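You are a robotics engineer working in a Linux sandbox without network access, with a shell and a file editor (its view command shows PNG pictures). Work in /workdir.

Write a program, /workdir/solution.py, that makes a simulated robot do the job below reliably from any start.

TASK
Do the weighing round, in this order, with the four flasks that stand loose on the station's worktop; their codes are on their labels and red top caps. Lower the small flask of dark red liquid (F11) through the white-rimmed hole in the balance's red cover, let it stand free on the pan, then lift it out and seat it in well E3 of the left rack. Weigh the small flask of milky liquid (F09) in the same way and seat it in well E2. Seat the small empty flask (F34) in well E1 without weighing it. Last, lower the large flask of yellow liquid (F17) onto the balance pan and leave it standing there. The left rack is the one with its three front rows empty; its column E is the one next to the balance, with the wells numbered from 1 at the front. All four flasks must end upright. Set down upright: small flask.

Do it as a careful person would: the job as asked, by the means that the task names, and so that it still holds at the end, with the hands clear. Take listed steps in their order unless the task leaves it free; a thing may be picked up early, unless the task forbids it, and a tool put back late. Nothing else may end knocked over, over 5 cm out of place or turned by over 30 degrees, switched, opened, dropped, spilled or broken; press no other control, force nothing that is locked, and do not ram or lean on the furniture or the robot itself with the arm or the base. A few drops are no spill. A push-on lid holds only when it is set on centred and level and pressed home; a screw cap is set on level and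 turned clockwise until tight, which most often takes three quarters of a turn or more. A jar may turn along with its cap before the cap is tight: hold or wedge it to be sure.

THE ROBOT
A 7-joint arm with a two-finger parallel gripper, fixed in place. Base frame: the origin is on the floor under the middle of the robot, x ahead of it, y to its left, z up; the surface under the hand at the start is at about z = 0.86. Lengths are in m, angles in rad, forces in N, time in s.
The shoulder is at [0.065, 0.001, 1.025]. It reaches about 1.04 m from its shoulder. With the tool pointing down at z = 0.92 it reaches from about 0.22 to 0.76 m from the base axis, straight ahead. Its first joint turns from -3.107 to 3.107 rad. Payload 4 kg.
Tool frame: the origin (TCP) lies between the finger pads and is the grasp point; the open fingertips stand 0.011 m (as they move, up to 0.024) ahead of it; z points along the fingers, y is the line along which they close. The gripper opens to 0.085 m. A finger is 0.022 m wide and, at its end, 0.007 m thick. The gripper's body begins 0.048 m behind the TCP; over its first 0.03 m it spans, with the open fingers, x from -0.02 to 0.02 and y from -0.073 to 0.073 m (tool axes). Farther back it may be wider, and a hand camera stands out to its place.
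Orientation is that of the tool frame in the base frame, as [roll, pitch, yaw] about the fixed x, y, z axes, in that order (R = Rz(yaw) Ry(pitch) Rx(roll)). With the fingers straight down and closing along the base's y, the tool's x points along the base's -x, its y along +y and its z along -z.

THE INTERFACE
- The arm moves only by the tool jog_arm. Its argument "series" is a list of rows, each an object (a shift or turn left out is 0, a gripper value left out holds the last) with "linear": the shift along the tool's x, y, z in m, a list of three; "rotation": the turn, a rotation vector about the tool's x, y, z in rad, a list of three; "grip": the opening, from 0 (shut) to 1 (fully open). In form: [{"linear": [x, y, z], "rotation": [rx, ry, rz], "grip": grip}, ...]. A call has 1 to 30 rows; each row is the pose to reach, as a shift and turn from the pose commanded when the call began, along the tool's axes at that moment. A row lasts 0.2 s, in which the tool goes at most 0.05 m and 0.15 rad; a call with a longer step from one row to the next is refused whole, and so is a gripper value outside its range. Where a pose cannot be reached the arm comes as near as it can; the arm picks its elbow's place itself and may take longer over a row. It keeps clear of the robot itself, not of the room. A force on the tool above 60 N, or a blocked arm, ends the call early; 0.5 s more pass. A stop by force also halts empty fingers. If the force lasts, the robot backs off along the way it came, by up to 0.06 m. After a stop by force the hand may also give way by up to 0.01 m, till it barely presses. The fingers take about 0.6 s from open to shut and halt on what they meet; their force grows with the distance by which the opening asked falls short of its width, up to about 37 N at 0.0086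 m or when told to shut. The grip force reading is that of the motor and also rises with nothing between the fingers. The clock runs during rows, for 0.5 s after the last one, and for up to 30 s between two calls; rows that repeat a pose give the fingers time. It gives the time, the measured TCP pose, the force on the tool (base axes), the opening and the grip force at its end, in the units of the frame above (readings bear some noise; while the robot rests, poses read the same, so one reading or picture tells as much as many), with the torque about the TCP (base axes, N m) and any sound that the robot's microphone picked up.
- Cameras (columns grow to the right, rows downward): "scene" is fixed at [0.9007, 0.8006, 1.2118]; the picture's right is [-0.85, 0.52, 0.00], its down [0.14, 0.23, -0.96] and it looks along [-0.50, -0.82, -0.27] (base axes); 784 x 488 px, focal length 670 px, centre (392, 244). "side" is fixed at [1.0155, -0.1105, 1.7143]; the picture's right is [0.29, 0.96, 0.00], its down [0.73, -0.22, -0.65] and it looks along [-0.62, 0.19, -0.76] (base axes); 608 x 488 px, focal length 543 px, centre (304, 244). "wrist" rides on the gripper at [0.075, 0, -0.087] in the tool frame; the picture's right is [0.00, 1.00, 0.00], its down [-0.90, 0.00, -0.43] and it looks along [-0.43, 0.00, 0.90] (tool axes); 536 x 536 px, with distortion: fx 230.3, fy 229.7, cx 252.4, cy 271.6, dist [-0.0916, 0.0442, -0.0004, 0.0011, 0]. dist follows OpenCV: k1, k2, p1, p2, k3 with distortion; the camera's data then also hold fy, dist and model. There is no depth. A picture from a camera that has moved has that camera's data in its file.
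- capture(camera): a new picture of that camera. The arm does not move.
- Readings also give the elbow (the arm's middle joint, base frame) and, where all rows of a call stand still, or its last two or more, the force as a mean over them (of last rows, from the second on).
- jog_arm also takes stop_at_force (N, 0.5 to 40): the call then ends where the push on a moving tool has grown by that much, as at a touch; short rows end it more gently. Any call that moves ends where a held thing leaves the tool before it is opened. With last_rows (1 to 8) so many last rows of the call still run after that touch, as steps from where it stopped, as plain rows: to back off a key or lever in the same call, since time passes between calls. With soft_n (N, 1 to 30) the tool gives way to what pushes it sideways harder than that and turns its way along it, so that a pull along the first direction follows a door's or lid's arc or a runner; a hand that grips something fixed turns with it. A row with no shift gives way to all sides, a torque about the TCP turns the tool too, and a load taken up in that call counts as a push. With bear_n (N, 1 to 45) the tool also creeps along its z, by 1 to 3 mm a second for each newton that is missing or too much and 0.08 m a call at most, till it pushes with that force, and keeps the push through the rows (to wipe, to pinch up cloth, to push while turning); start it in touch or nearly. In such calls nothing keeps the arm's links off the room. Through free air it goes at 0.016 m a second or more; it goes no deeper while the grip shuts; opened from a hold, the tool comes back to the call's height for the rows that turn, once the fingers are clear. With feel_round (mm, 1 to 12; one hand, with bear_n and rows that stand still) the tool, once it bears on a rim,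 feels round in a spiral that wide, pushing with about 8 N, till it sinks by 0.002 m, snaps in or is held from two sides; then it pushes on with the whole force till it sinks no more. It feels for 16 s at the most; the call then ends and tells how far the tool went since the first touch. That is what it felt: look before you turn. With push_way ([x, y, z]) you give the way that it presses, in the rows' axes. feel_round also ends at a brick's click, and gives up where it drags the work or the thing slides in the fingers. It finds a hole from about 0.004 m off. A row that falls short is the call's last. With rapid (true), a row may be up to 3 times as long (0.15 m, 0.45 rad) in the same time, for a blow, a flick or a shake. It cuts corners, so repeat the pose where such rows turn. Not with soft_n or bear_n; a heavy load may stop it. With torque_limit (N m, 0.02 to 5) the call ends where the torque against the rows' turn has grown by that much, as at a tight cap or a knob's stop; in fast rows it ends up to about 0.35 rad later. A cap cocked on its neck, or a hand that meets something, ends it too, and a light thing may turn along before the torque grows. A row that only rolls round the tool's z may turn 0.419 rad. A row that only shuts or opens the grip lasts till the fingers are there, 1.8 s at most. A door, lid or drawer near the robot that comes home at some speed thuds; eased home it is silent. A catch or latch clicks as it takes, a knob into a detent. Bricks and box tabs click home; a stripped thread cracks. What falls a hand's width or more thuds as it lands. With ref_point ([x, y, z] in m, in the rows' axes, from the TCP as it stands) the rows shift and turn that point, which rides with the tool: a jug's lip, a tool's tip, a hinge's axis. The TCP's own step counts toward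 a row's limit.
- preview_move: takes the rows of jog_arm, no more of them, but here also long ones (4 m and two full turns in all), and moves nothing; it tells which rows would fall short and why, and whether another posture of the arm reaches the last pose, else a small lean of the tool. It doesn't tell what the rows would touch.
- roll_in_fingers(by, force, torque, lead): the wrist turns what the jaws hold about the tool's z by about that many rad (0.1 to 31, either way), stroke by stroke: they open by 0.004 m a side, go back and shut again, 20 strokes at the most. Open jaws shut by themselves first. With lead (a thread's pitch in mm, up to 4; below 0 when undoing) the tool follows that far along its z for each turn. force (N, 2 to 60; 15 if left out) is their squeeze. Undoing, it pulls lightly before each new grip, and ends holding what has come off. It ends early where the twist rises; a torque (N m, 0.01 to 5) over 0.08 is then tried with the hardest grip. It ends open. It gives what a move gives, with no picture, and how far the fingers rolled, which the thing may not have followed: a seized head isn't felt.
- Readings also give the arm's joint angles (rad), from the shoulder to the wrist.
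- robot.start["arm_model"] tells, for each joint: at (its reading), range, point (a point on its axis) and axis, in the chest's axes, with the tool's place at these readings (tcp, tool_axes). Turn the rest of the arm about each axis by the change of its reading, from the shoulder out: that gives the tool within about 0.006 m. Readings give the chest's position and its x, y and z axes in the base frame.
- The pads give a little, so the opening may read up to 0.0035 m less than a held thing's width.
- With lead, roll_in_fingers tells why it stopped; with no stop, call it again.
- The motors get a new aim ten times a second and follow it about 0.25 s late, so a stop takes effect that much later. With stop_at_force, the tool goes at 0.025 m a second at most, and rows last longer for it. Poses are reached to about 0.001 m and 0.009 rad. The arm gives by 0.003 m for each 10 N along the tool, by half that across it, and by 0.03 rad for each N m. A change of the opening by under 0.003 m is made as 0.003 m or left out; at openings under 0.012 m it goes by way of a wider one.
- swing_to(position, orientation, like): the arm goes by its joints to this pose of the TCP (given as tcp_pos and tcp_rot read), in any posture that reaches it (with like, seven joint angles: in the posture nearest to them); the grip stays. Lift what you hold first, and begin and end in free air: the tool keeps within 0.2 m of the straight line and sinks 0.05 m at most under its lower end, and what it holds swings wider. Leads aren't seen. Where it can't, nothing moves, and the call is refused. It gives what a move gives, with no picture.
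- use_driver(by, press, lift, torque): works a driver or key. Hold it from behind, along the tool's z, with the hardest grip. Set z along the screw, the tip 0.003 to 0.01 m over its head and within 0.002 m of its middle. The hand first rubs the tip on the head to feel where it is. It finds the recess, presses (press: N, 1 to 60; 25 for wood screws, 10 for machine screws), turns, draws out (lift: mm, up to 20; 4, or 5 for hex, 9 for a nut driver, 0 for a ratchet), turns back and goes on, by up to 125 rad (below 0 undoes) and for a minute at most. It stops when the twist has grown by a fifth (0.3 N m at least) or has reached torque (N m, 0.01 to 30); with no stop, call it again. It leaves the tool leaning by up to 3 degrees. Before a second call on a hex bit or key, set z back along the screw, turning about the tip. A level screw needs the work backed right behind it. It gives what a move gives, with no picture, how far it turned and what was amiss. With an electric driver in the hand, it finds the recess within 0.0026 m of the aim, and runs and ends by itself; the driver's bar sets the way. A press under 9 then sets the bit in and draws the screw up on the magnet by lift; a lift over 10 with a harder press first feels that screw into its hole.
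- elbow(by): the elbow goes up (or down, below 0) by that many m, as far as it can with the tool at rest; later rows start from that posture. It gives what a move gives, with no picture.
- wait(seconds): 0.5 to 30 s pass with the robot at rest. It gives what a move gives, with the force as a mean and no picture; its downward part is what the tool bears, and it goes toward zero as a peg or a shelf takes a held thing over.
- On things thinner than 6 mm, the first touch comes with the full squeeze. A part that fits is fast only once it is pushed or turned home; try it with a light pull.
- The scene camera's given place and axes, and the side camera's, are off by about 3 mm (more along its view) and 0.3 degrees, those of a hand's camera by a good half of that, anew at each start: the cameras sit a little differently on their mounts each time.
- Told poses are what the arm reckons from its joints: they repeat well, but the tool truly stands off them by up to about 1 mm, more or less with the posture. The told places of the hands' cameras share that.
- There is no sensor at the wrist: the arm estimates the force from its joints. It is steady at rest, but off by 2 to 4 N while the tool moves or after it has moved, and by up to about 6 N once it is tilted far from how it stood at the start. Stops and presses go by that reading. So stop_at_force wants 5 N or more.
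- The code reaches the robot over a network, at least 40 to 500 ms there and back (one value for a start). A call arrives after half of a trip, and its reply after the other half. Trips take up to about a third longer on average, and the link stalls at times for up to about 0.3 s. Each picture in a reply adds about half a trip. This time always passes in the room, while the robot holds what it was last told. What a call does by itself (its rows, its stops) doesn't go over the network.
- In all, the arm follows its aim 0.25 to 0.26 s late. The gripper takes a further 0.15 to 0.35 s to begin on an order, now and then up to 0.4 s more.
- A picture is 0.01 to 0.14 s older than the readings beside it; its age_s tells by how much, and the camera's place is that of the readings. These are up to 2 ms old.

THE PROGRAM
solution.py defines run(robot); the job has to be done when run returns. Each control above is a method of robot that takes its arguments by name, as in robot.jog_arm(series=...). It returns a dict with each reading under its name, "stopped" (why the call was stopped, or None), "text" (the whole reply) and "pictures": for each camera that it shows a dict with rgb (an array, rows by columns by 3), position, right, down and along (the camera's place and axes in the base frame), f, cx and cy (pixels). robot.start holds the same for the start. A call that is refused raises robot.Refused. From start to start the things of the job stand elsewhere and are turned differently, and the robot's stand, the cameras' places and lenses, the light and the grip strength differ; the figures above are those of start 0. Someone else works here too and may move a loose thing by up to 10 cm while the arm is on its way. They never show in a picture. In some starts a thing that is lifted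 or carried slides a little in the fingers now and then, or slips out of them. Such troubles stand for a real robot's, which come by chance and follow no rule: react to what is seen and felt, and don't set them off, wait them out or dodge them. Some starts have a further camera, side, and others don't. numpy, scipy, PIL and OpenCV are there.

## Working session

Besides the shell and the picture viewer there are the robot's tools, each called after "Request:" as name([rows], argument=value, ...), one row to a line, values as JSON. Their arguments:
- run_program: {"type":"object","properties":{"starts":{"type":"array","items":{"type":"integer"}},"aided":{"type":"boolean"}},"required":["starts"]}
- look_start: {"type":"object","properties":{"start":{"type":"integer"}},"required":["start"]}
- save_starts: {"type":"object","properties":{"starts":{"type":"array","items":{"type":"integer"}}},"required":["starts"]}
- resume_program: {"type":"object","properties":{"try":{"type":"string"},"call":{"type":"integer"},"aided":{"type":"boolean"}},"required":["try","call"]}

Start 0 reads:
t: 0.0
tcp_pos: [0.376, 0.008, 1.1605]
tcp_rot: [-3.14, 0.0, -3.142]
force: [0.0, 0.0, 0.0]
ft_torque: [0.0, 0.0, 0.0]
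finger_gap: 0.0853
grip_force: 0.1
joint angles: [1.848, -0.417, 1.258, 1.513, 0.403, 1.749, 2.601]
elbow: [0.1142, -0.1561, 1.412]
chest position: [0.0, 0.0, 1.025]
chest axes: [[1.0, -0.0002, 0.0], [0.0002, 1.0, 0.0], [0.0, 0.0, 1.0]]
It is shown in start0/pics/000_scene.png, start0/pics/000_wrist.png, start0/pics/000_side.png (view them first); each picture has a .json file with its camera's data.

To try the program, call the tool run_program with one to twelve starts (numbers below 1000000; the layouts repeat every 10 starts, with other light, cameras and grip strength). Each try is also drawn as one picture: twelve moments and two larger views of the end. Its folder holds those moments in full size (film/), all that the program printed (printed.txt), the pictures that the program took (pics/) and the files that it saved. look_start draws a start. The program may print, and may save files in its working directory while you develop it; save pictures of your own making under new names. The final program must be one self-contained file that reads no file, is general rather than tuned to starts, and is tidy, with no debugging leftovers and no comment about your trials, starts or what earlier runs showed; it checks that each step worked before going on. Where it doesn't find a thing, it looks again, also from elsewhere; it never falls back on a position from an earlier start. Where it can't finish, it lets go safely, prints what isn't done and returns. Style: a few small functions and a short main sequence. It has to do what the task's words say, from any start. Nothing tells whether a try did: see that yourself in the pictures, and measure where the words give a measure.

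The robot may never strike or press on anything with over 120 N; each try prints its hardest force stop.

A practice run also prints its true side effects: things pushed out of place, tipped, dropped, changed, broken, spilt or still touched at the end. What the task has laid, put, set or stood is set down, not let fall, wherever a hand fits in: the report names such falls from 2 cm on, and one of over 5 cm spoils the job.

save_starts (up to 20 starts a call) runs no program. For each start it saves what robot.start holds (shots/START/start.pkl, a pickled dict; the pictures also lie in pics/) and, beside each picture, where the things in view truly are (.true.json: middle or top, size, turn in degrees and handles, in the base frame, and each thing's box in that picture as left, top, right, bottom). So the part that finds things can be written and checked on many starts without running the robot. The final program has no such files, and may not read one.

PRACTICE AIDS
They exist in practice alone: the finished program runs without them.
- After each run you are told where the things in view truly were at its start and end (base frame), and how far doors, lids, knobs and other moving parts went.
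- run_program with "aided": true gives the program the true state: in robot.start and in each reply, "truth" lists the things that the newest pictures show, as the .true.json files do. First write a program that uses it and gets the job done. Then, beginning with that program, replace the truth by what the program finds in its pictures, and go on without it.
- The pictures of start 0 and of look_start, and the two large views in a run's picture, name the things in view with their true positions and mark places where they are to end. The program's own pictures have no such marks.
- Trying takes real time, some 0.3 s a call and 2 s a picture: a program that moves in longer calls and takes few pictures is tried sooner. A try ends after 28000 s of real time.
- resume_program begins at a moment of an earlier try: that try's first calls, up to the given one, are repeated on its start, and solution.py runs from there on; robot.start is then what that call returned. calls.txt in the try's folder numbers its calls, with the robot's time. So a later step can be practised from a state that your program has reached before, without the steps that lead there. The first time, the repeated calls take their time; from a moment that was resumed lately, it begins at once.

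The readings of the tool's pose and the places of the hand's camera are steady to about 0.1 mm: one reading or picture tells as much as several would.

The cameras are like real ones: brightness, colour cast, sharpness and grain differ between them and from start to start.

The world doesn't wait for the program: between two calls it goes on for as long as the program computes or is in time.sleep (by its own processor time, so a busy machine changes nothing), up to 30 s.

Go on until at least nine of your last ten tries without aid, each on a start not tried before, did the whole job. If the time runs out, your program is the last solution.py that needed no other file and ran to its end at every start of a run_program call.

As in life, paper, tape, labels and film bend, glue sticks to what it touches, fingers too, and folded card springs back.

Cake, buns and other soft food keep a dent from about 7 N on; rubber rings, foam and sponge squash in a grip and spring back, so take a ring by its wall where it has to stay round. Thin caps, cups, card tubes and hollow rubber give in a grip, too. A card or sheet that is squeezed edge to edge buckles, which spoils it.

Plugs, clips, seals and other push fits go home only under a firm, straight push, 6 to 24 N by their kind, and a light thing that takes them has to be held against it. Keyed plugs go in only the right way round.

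```bash
cd /workdir; ls -laR . | head -50; for f in start0/pics/*.json; do echo $f; cat $f; echo; done; nproc; free -g; python3 -c "import cv2, numpy, scipy; print(cv2.__version__, numpy.__version__, scipy.__version__)"; pip list 2>/dev/null
```

```text
.:
total 16
drwxr-xr-x  4 agent agent 4096 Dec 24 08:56 .
drwxr-xr-x 22 root  root  4096 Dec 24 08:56 ..
drwxr-xr-x  2 agent agent 4096 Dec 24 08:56 pics
drwxr-xr-x  3 agent agent 4096 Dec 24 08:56 start0

./pics:
total 8
drwxr-xr-x 2 agent agent 4096 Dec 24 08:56 .
drwxr-xr-x 4 agent agent 4096 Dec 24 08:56 ..

./start0:
total 12
drwxr-xr-x 3 agent agent 4096 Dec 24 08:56 .
drwxr-xr-x 4 agent agent 4096 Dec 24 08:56 ..
drwxr-xr-x 2 agent agent 4096 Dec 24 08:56 pics

./start0/pics:
total 1460
drwxr-xr-x 2 agent agent   4096 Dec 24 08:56 .
drwxr-xr-x 3 agent agent   4096 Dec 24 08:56 ..
-rw-r--r-- 1 agent agent    198 Jan  1  1970 000_scene.json
-rw-r--r-- 1 agent agent 654783 Jan  1  1970 000_scene.png
-rw-r--r-- 1 agent agent    197 Jan  1  1970 000_side.json
-rw-r--r-- 1 agent agent 461146 Jan  1  1970 000_side.png
-rw-r--r-- 1 agent agent    275 Jan  1  1970 000_wrist.json
-rw-r--r-- 1 agent agent 353402 Jan  1  1970 000_wrist.png
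start0/pics/000_scene.json
{"position": [0.9007, 0.8006, 1.2118], "right": [-0.8538, 0.5205, 0.0], "down": [0.1394, 0.2286, -0.9635], "along": [-0.5015, -0.8227, -0.2678], "f": 670.4, "cx": 392.0, "cy": 244.0, "age_s": 0.025}
start0/pics/000_side.json
{"position": [1.0155, -0.1105, 1.7143], "right": [0.291, 0.9567, 0.0], "down": [0.7276, -0.2213, -0.6493], "along": [-0.6212, 0.1889, -0.7605], "f": 543.1, "cx": 304.0, "cy": 244.0, "age_s": 0.023}
start0/pics/000_wrist.json
{"position": [0.3006, 0.0091, 1.247], "right": [-0.0007, 1.0, -0.0012], "down": [0.9034, 0.0012, 0.4289], "along": [0.4289, -0.0008, -0.9034], "f": 230.3, "cx": 252.4, "cy": 271.6, "fy": 229.7, "dist": [-0.0916, 0.0442, -0.0004, 0.0011, 0], "model": "radial", "age_s": 0.035}
2
               total        used        free      shared  buff/cache   available
Mem:               3           0           3           0           0           3
Swap:              0           0           0
4.12.0 2.3.5 1.16.1
```

View /workdir/start0/pics/000_scene.png

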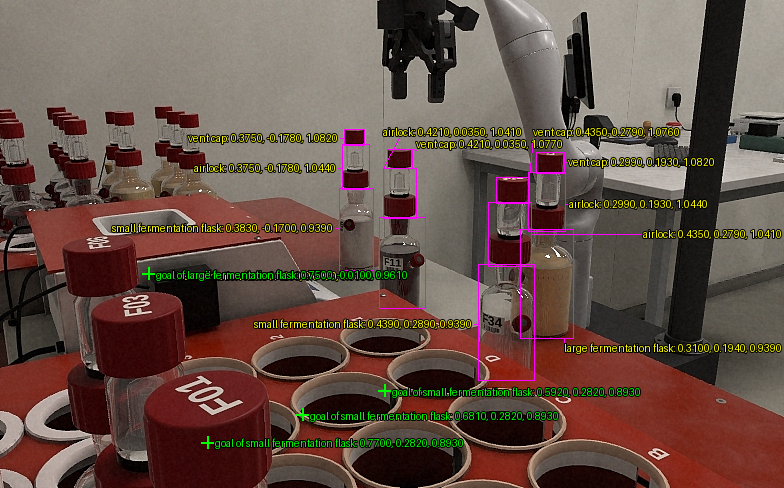

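View /workdir/start0/pics/000_wrist.png

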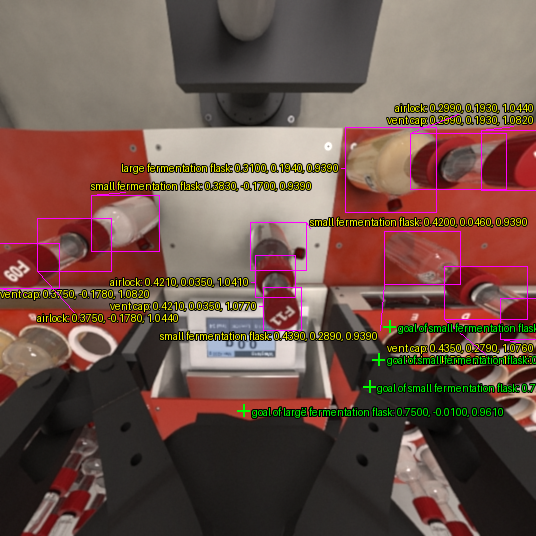

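View /workdir/start0/pics/000_side.png

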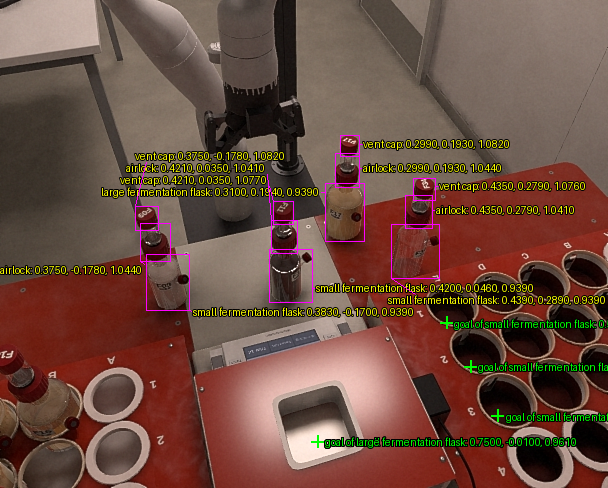

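Request:
save_starts(starts=[0,1,2,3,4,5,6,7,8,9,10,11,12,13,14,15,16,17,18,19])

```text
shots/0: start.pkl, pics/000_scene.true.json, pics/000_wrist.true.json, pics/000_side.true.json
shots/1: start.pkl, pics/000_scene.true.json, pics/000_wrist.true.json, pics/000_side.true.json
shots/2: start.pkl, pics/000_scene.true.json, pics/000_wrist.true.json, pics/000_side.true.json
shots/3: start.pkl, pics/000_scene.true.json, pics/000_wrist.true.json, pics/000_side.true.json
shots/4: start.pkl, pics/000_scene.true.json, pics/000_wrist.true.json, pics/000_side.true.json
shots/5: start.pkl, pics/000_scene.true.json, pics/000_wrist.true.json, pics/000_side.true.json
shots/6: start.pkl, pics/000_scene.true.json, pics/000_wrist.true.json, pics/000_side.true.json
shots/7: start.pkl, pics/000_scene.true.json, pics/000_wrist.true.json, pics/000_side.true.json
shots/8: start.pkl, pics/000_scene.true.json, pics/000_wrist.true.json, pics/000_side.true.json
shots/9: start.pkl, pics/000_scene.true.json, pics/000_wrist.true.json, pics/000_side.true.json
shots/10: start.pkl, pics/000_scene.true.json, pics/000_wrist.true.json, pics/000_side.true.json
shots/11: start.pkl, pics/000_scene.true.json, pics/000_wrist.true.json, pics/000_side.true.json
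shots/12: start.pkl, pics/000_scene.true.json, pics/000_wrist.true.json, pics/000_side.true.json
shots/13: start.pkl, pics/000_scene.true.json, pics/000_wrist.true.json, pics/000_side.true.json
shots/14: start.pkl, pics/000_scene.true.json, pics/000_wrist.true.json, pics/000_side.true.json
shots/15: start.pkl, pics/000_scene.true.json, pics/000_wrist.true.json, pics/000_side.true.json
shots/16: start.pkl, pics/000_scene.true.json, pics/000_wrist.true.json, pics/000_side.true.json
shots/17: start.pkl, pics/000_scene.true.json, pics/000_wrist.true.json, pics/000_side.true.json
shots/18: start.pkl, pics/000_scene.true.json, pics/000_wrist.true.json, pics/000_side.true.json
shots/19: start.pkl, pics/000_scene.true.json, pics/000_wrist.true.json, pics/000_side.true.json
```

```bash
cd /workdir; ls -la shots/0 shots/0/pics; for c in scene wrist side; do echo; cat shots/0/pics/000_$c.true.json; done; python3 -c "
import pickle
s=pickle.load(open('shots/0/start.pkl','rb'))
for k,v in s.items():
    if k=='pictures':
        for c,p in v.items(): print(c,{a:(b if a!='rgb' else b.shape) for a,b in p.items()})
    else: print(k,':',v)
"
```

```text
shots/0:
total 2848
drwxr-xr-x  3 agent agent    4096 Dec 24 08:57 .
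drwxr-xr-x 22 agent agent    4096 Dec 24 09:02 ..
drwxr-xr-x  2 agent agent    4096 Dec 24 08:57 pics
-rw-r--r--  1 agent agent 2902922 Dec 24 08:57 start.pkl

shots/0/pics:
total 1472
drwxr-xr-x 2 agent agent   4096 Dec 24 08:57 .
drwxr-xr-x 3 agent agent   4096 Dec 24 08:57 ..
-rw-r--r-- 1 agent agent    198 Jan  1  1970 000_scene.json
-rw-r--r-- 1 agent agent 664930 Jan  1  1970 000_scene.png
-rw-r--r-- 1 agent agent   2502 Jan  1  1970 000_scene.true.json
-rw-r--r-- 1 agent agent    197 Jan  1  1970 000_side.json
-rw-r--r-- 1 agent agent 462553 Jan  1  1970 000_side.png
-rw-r--r-- 1 agent agent   2502 Jan  1  1970 000_side.true.json
-rw-r--r-- 1 agent agent    275 Jan  1  1970 000_wrist.json
-rw-r--r-- 1 agent agent 343758 Jan  1  1970 000_wrist.png
-rw-r--r-- 1 agent agent   2498 Jan  1  1970 000_wrist.true.json

{"time_s": 0.0, "things": [{"name": "small fermentation flask", "centre": [0.42, 0.046, 0.939], "size": [0.058, 0.08, 0.159], "yaw": -177.0, "tilt": 0, "foot_top_z": [0.86, 1.019], "box": [379, 217, 425, 308]}, {"name": "balance pan", "top": [0.75, -0.01, 0.961], "size": [0.086, 0.086], "yaw": -90.0}, {"name": "left rack well E3", "top": [0.77, 0.282, 0.893], "size": [0.08, 0.08], "yaw": -90.0}, {"name": "small fermentation flask", "centre": [0.383, -0.17, 0.939], "size": [0.058, 0.08, 0.159], "yaw": 137.0, "tilt": 0, "foot_top_z": [0.86, 1.019], "box": [339, 188, 373, 270]}, {"name": "left rack well E2", "top": [0.681, 0.282, 0.893], "size": [0.08, 0.08], "yaw": -90.0}, {"name": "small fermentation flask", "centre": [0.439, 0.289, 0.939], "size": [0.058, 0.08, 0.159], "yaw": 161.0, "tilt": 0, "foot_top_z": [0.86, 1.019], "box": [478, 264, 534, 380]}, {"name": "left rack well E1", "top": [0.592, 0.282, 0.893], "size": [0.08, 0.08], "yaw": -90.0}, {"name": "large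 fermentation flask", "centre": [0.31, 0.194, 0.939], "size": [0.075, 0.097, 0.159], "yaw": 97.0, "tilt": 0, "foot_top_z": [0.86, 1.019], "box": [520, 229, 573, 338]}, {"name": "vent cap", "centre": [0.421, 0.035, 1.077], "size": [0.032, 0.032, 0.022], "yaw": -177.0, "tilt": 0, "foot_top_z": [1.066, 1.088], "box": [387, 149, 412, 168]}, {"name": "airlock", "centre": [0.421, 0.035, 1.041], "size": [0.044, 0.044, 0.084], "yaw": -177.0, "tilt": 0, "foot_top_z": [0.999, 1.083], "box": [383, 168, 416, 218]}, {"name": "vent cap", "centre": [0.375, -0.178, 1.082], "size": [0.032, 0.032, 0.022], "yaw": 137.0, "tilt": 0, "foot_top_z": [1.071, 1.093], "box": [344, 129, 364, 145]}, {"name": "vent cap", "centre": [0.299, 0.193, 1.082], "size": [0.032, 0.032, 0.022], "yaw": 97.0, "tilt": 0, "foot_top_z": [1.071, 1.093], "box": [536, 152, 564, 173]}, {"name": "airlock", "centre": [0.375, -0.178, 1.044], "size": [0.044, 0.044, 0.089], "yaw": 137.0, "tilt": 0, "foot_top_z": [0.999, 1.089], "box": [342, 144, 369, 189]}, {"name": "airlock", "centre": [0.299, 0.193, 1.044], "size": [0.044, 0.044, 0.089], "yaw": 97.0, "tilt": 0, "foot_top_z": [0.999, 1.088], "box": [528, 172, 565, 231]}, {"name": "vent cap", "centre": [0.435, 0.279, 1.076], "size": [0.032, 0.032, 0.022], "yaw": 161.0, "tilt": 0, "foot_top_z": [1.065, 1.087], "box": [496, 177, 529, 203]}, {"name": "airlock", "centre": [0.435, 0.279, 1.041], "size": [0.044, 0.044, 0.083], "yaw": 161.0, "tilt": 0, "foot_top_z": [0.999, 1.082], "box": [488, 202, 531, 266]}]}
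{"time_s": 0.0, "things": [{"name": "small fermentation flask", "centre": [0.42, 0.046, 0.939], "size": [0.058, 0.08, 0.159], "yaw": -177.0, "tilt": 0, "foot_top_z": [0.86, 1.019], "box": [250, 222, 306, 270]}, {"name": "balance pan", "top": [0.75, -0.01, 0.961], "size": [0.086, 0.086], "yaw": -90.0}, {"name": "left rack well E3", "top": [0.77, 0.282, 0.893], "size": [0.08, 0.08], "yaw": -90.0}, {"name": "small fermentation flask", "centre": [0.383, -0.17, 0.939], "size": [0.058, 0.08, 0.159], "yaw": 137.0, "tilt": 0, "foot_top_z": [0.86, 1.019], "box": [91, 195, 159, 251]}, {"name": "left rack well E2", "top": [0.681, 0.282, 0.893], "size": [0.08, 0.08], "yaw": -90.0}, {"name": "small fermentation flask", "centre": [0.439, 0.289, 0.939], "size": [0.058, 0.08, 0.159], "yaw": 161.0, "tilt": 0, "foot_top_z": [0.86, 1.019], "box": [384, 231, 460, 284]}, {"name": "left rack well E1", "top": [0.592, 0.282, 0.893], "size": [0.08, 0.08], "yaw": -90.0}, {"name": "large fermentation flask", "centre": [0.31, 0.194, 0.939], "size": [0.075, 0.097, 0.159], "yaw": 97.0, "tilt": 0, "foot_top_z": [0.86, 1.019], "box": [345, 127, 436, 212]}, {"name": "vent cap", "centre": [0.421, 0.035, 1.077], "size": [0.032, 0.032, 0.022], "yaw": -177.0, "tilt": 0, "foot_top_z": [1.066, 1.088], "box": [263, 287, 301, 330]}, {"name": "airlock", "centre": [0.421, 0.035, 1.041], "size": [0.044, 0.044, 0.084], "yaw": -177.0, "tilt": 0, "foot_top_z": [0.999, 1.083], "box": [255, 255, 295, 297]}, {"name": "vent cap", "centre": [0.375, -0.178, 1.082], "size": [0.032, 0.032, 0.022], "yaw": 137.0, "tilt": 0, "foot_top_z": [1.071, 1.093], "box": [-6, 243, 59, 288]}, {"name": "vent cap", "centre": [0.299, 0.193, 1.082], "size": [0.032, 0.032, 0.022], "yaw": 97.0, "tilt": 0, "foot_top_z": [1.071, 1.093], "box": [481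, 130, 546, 190]}, {"name": "airlock", "centre": [0.375, -0.178, 1.044], "size": [0.044, 0.044, 0.089], "yaw": 137.0, "tilt": 0, "foot_top_z": [0.999, 1.089], "box": [37, 218, 111, 271]}, {"name": "airlock", "centre": [0.299, 0.193, 1.044], "size": [0.044, 0.044, 0.089], "yaw": 97.0, "tilt": 0, "foot_top_z": [0.999, 1.088], "box": [410, 133, 506, 189]}, {"name": "vent cap", "centre": [0.435, 0.279, 1.076], "size": [0.032, 0.032, 0.022], "yaw": 161.0, "tilt": 0, "foot_top_z": [1.065, 1.087], "box": [500, 298, 539, 339]}, {"name": "airlock", "centre": [0.435, 0.279, 1.041], "size": [0.044, 0.044, 0.083], "yaw": 161.0, "tilt": 0, "foot_top_z": [0.999, 1.082], "box": [444, 266, 527, 319]}]}
{"time_s": 0.0, "things": [{"name": "small fermentation flask", "centre": [0.42, 0.046, 0.939], "size": [0.058, 0.08, 0.159], "yaw": -177.0, "tilt": 0, "foot_top_z": [0.86, 1.019], "box": [269, 249, 312, 302]}, {"name": "balance pan", "top": [0.75, -0.01, 0.961], "size": [0.086, 0.086], "yaw": -90.0}, {"name": "left rack well E3", "top": [0.77, 0.282, 0.893], "size": [0.08, 0.08], "yaw": -90.0}, {"name": "small fermentation flask", "centre": [0.383, -0.17, 0.939], "size": [0.058, 0.08, 0.159], "yaw": 137.0, "tilt": 0, "foot_top_z": [0.86, 1.019], "box": [146, 254, 189, 310]}, {"name": "left rack well E2", "top": [0.681, 0.282, 0.893], "size": [0.08, 0.08], "yaw": -90.0}, {"name": "small fermentation flask", "centre": [0.439, 0.289, 0.939], "size": [0.058, 0.08, 0.159], "yaw": 161.0, "tilt": 0, "foot_top_z": [0.86, 1.019], "box": [391, 224, 439, 278]}, {"name": "left rack well E1", "top": [0.592, 0.282, 0.893], "size": [0.08, 0.08], "yaw": -90.0}, {"name": "large fermentation flask", "centre": [0.31, 0.194, 0.939], "size": [0.075, 0.097, 0.159], "yaw": 97.0, "tilt": 0, "foot_top_z": [0.86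, 1.019], "box": [325, 183, 364, 241]}, {"name": "vent cap", "centre": [0.421, 0.035, 1.077], "size": [0.032, 0.032, 0.022], "yaw": -177.0, "tilt": 0, "foot_top_z": [1.066, 1.088], "box": [273, 201, 293, 224]}, {"name": "airlock", "centre": [0.421, 0.035, 1.041], "size": [0.044, 0.044, 0.084], "yaw": -177.0, "tilt": 0, "foot_top_z": [0.999, 1.083], "box": [271, 220, 297, 253]}, {"name": "vent cap", "centre": [0.375, -0.178, 1.082], "size": [0.032, 0.032, 0.022], "yaw": 137.0, "tilt": 0, "foot_top_z": [1.071, 1.093], "box": [135, 206, 158, 230]}, {"name": "vent cap", "centre": [0.299, 0.193, 1.082], "size": [0.032, 0.032, 0.022], "yaw": 97.0, "tilt": 0, "foot_top_z": [1.071, 1.093], "box": [340, 135, 359, 156]}, {"name": "airlock", "centre": [0.375, -0.178, 1.044], "size": [0.044, 0.044, 0.089], "yaw": 137.0, "tilt": 0, "foot_top_z": [0.999, 1.089], "box": [140, 223, 170, 261]}, {"name": "airlock", "centre": [0.299, 0.193, 1.044], "size": [0.044, 0.044, 0.089], "yaw": 97.0, "tilt": 0, "foot_top_z": [0.999, 1.088], "box": [335, 153, 359, 187]}, {"name": "vent cap", "centre": [0.435, 0.279, 1.076], "size": [0.032, 0.032, 0.022], "yaw": 161.0, "tilt": 0, "foot_top_z": [1.065, 1.087], "box": [413, 178, 435, 200]}, {"name": "airlock", "centre": [0.435, 0.279, 1.041], "size": [0.044, 0.044, 0.083], "yaw": 161.0, "tilt": 0, "foot_top_z": [0.999, 1.082], "box": [405, 195, 432, 228]}]}stopped : None
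text : t: 0.0
tcp_pos: [0.376, 0.008, 1.1605]
tcp_rot: [-3.14, 0.0, -3.142]
force: [0.0, 0.0, 0.0]
ft_torque: [0.0, 0.0, 0.0]
finger_gap: 0.0853
grip_force: 0.1
joint angles: [1.848, -0.417, 1.258, 1.513, 0.403, 1.749, 2.601]
elbow: [0.1142, -0.1561, 1.412]
chest position: [0.0, 0.0, 1.025]
chest axes: [[1.0, -0.0002, 0.0], [0.0002, 1.0, 0.0], [0.0, 0.0, 1.0]]
t : 0.0
tcp_pos : [0.376, 0.008, 1.1605]
tcp_rot : [-3.14, 0.0, -3.142]
force : [0.0, 0.0, 0.0]
ft_torque : [0.0, 0.0, 0.0]
finger_gap : 0.0853
grip_force : 0.1
joint angles : [1.848, -0.417, 1.258, 1.513, 0.403, 1.749, 2.601]
elbow : [0.1142, -0.1561, 1.412]
chest position : [0.0, 0.0, 1.025]
chest axes : [[1.0, -0.0002, 0.0], [0.0002, 1.0, 0.0], [0.0, 0.0, 1.0]]
scene {'position': array([0.9007, 0.8006, 1.2118]), 'right': array([-0.8538,  0.5205,  0.    ]), 'down': array([ 0.1394,  0.2286, -0.9635]), 'along': array([-0.5015, -0.8227, -0.2678]), 'f': 670.4, 'cx': 392.0, 'cy': 244.0, 'age_s': 0.025, 'rgb': (488, 784, 3)}
wrist {'position': array([0.3006, 0.0091, 1.247 ]), 'right': array([-7.0e-04,  1.0e+00, -1.2e-03]), 'down': array([0.9034, 0.0012, 0.4289]), 'along': array([ 4.289e-01, -8.000e-04, -9.034e-01]), 'f': 230.3, 'cx': 252.4, 'cy': 271.6, 'fy': 229.7, 'dist': array([-0.0916,  0.0442, -0.0004,  0.0011,  0.    ]), 'model': 'radial', 'age_s': 0.035, 'rgb': (536, 536, 3)}
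side {'position': array([ 1.0155, -0.1105,  1.7143]), 'right': array([0.291 , 0.9567, 0.    ]), 'down': array([ 0.7276, -0.2213, -0.6493]), 'along': array([-0.6212,  0.1889, -0.7605]), 'f': 543.1, 'cx': 304.0, 'cy': 244.0, 'age_s': 0.023, 'rgb': (488, 608, 3)}
arm_model : {'at': [1.84743, -0.41713, 1.25803, 1.51337, 0.40335, 1.74934, 2.60089], 'range': [[-3.05433, 3.05433], [-2.19911, 2.19911], [-3.05433, 3.05433], [0.03491, 2.53073], [-3.05433, 3.05433], [-2.04204, 2.04204], [-3.05433, 3.05433]], 'point': [[0.06, 0.0, -0.1284], [0.0652, 0.0015, 0.0], [0.0946, -0.0788, 0.1923], [0.1145, -0.156, 0.3871], [0.2869, -0.0455, 0.4265], [0.3761, 0.0084, 0.4452], [0.376, 0.0084, 0.2777]], 'axis': [[0.0, 0.0, 1.0], [-0.962, -0.2732, 0.0], [-0.1107, 0.3897, -0.9143], [-0.5336, 0.7528, 0.3855], [-0.8435, -0.5073, -0.1769], [-0.5152, 0.857, -0.0009], [0.0002, 0.0012, 1.0]], 'slides': [False, False, False, False, False, False, False], 'tcp': [0.376, 0.0082, 0.1357], 'tool_axes': [[-1.0, -0.0006, 0.0002], [-0.0006, 1.0, -0.0012], [-0.0002, -0.0012, -1.0]]}
```

```bash
cd /workdir; cat > summ.py <<'E'
import pickle,json,sys
for i in range(20):
    s=pickle.load(open(f'shots/{i}/start.pkl','rb'))
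    t=json.load(open(f'shots/{i}/pics/000_scene.true.json'))['things']
    print('==',i,s['tcp_pos'],s['tcp_rot'],s['joint angles'],s['chest position'],s['chest axes'][0], s['arm_model']['point'][1])
    for c,p in s['pictures'].items(): print('   ',c,p['position'],p['along'],p['f'],p['cx'],p['cy'],p['rgb'].shape,p.get('dist'))
    if i<12:
      for th in t:
        if th['name']=='airlock':continue
        print('      ',th['name'],th.get('centre',th.get('top')),th['size'],th['yaw'],th.get('foot_top_z'))
E
python3 summ.py
```

```text
== 0 [0.376, 0.008, 1.1605] [-3.14, 0.0, -3.142] [1.848, -0.417, 1.258, 1.513, 0.403, 1.749, 2.601] [0.0, 0.0, 1.025] [1.0, -0.0002, 0.0] [0.0652, 0.0015, 0.0]
    scene [0.9007 0.8006 1.2118] [-0.5015 -0.8227 -0.2678] 670.4 392.0 244.0 (488, 784, 3) None
    wrist [0.3006 0.0091 1.247 ] [ 4.289e-01 -8.000e-04 -9.034e-01] 230.3 252.4 271.6 (536, 536, 3) [-0.0916  0.0442 -0.0004  0.0011  0.    ]
    side [ 1.0155 -0.1105  1.7143] [-0.6212  0.1889 -0.7605] 543.1 304.0 244.0 (488, 608, 3) None
       small fermentation flask [0.42, 0.046, 0.939] [0.058, 0.08, 0.159] -177.0 [0.86, 1.019]
       balance pan [0.75, -0.01, 0.961] [0.086, 0.086] -90.0 None
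       left rack well E3 [0.77, 0.282, 0.893] [0.08, 0.08] -90.0 None
       small fermentation flask [0.383, -0.17, 0.939] [0.058, 0.08, 0.159] 137.0 [0.86, 1.019]
       left rack well E2 [0.681, 0.282, 0.893] [0.08, 0.08] -90.0 None
       small fermentation flask [0.439, 0.289, 0.939] [0.058, 0.08, 0.159] 161.0 [0.86, 1.019]
       left rack well E1 [0.592, 0.282, 0.893] [0.08, 0.08] -90.0 None
       large fermentation flask [0.31, 0.194, 0.939] [0.075, 0.097, 0.159] 97.0 [0.86, 1.019]
       vent cap [0.421, 0.035, 1.077] [0.032, 0.032, 0.022] -177.0 [1.066, 1.088]
       vent cap [0.375, -0.178, 1.082] [0.032, 0.032, 0.022] 137.0 [1.071, 1.093]
       vent cap [0.299, 0.193, 1.082] [0.032, 0.032, 0.022] 97.0 [1.071, 1.093]
       vent cap [0.435, 0.279, 1.076] [0.032, 0.032, 0.022] 161.0 [1.065, 1.087]
== 1 [0.3272, -0.186, 1.2043] [-3.14, 0.0, 3.142] [0.0, 0.033, 0.649, 1.325, -0.021, 1.791, -2.498] [-0.0001, 0.0003, 1.0248] [1.0, -0.0002, 0.0] [0.06, -0.0054, 0.0]
    scene [ 1.0548 -0.1959  1.5917] [-0.7205  0.2761 -0.6362] 598.5 392.0 244.0 (488, 784, 3) None
    wrist [ 0.2531 -0.1857  1.2908] [ 0.4304 -0.0013 -0.9027] 230.3 252.4 271.6 (536, 536, 3) [-0.0916  0.0442 -0.0004  0.0011  0.    ]
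    side [0.3694 0.7589 1.5917] [-0.0215 -0.7678 -0.6403] 500.0 304.0 244.0 (488, 608, 3) None
       small fermentation flask [0.421, 0.037, 0.939] [0.058, 0.08, 0.159] -23.0 [0.86, 1.019]
       balance pan [0.7, -0.01, 0.961] [0.086, 0.086] -90.0 None
       small fermentation flask [0.365, -0.199, 0.939] [0.058, 0.08, 0.159] 140.0 [0.86, 1.019]
       small fermentation flask [0.26, 0.331, 0.939] [0.058, 0.08, 0.159] -134.0 [0.86, 1.019]
       left rack well E1 [0.542, 0.282, 0.893] [0.08, 0.08] -90.0 None
       large fermentation flask [0.269, 0.2, 0.939] [0.075, 0.097, 0.159] -136.0 [0.86, 1.019]
       vent cap [0.358, -0.207, 1.082] [0.032, 0.032, 0.022] 140.0 [1.071, 1.093]
       vent cap [0.425, 0.047, 1.077] [0.032, 0.032, 0.022] -23.0 [1.066, 1.088]
       vent cap [0.542, -0.368, 1.104] [0.032, 0.032, 0.022] 132.0 [1.093, 1.115]Traceback (most recent call last):
  File "/workdir/summ.py", line 10, in <module>
    print('      ',th['name'],th.get('centre',th.get('top')),th['size'],th['yaw'],th.get('foot_top_z'))
                                                             ~~^^^^^^^^
KeyError: 'size'
```

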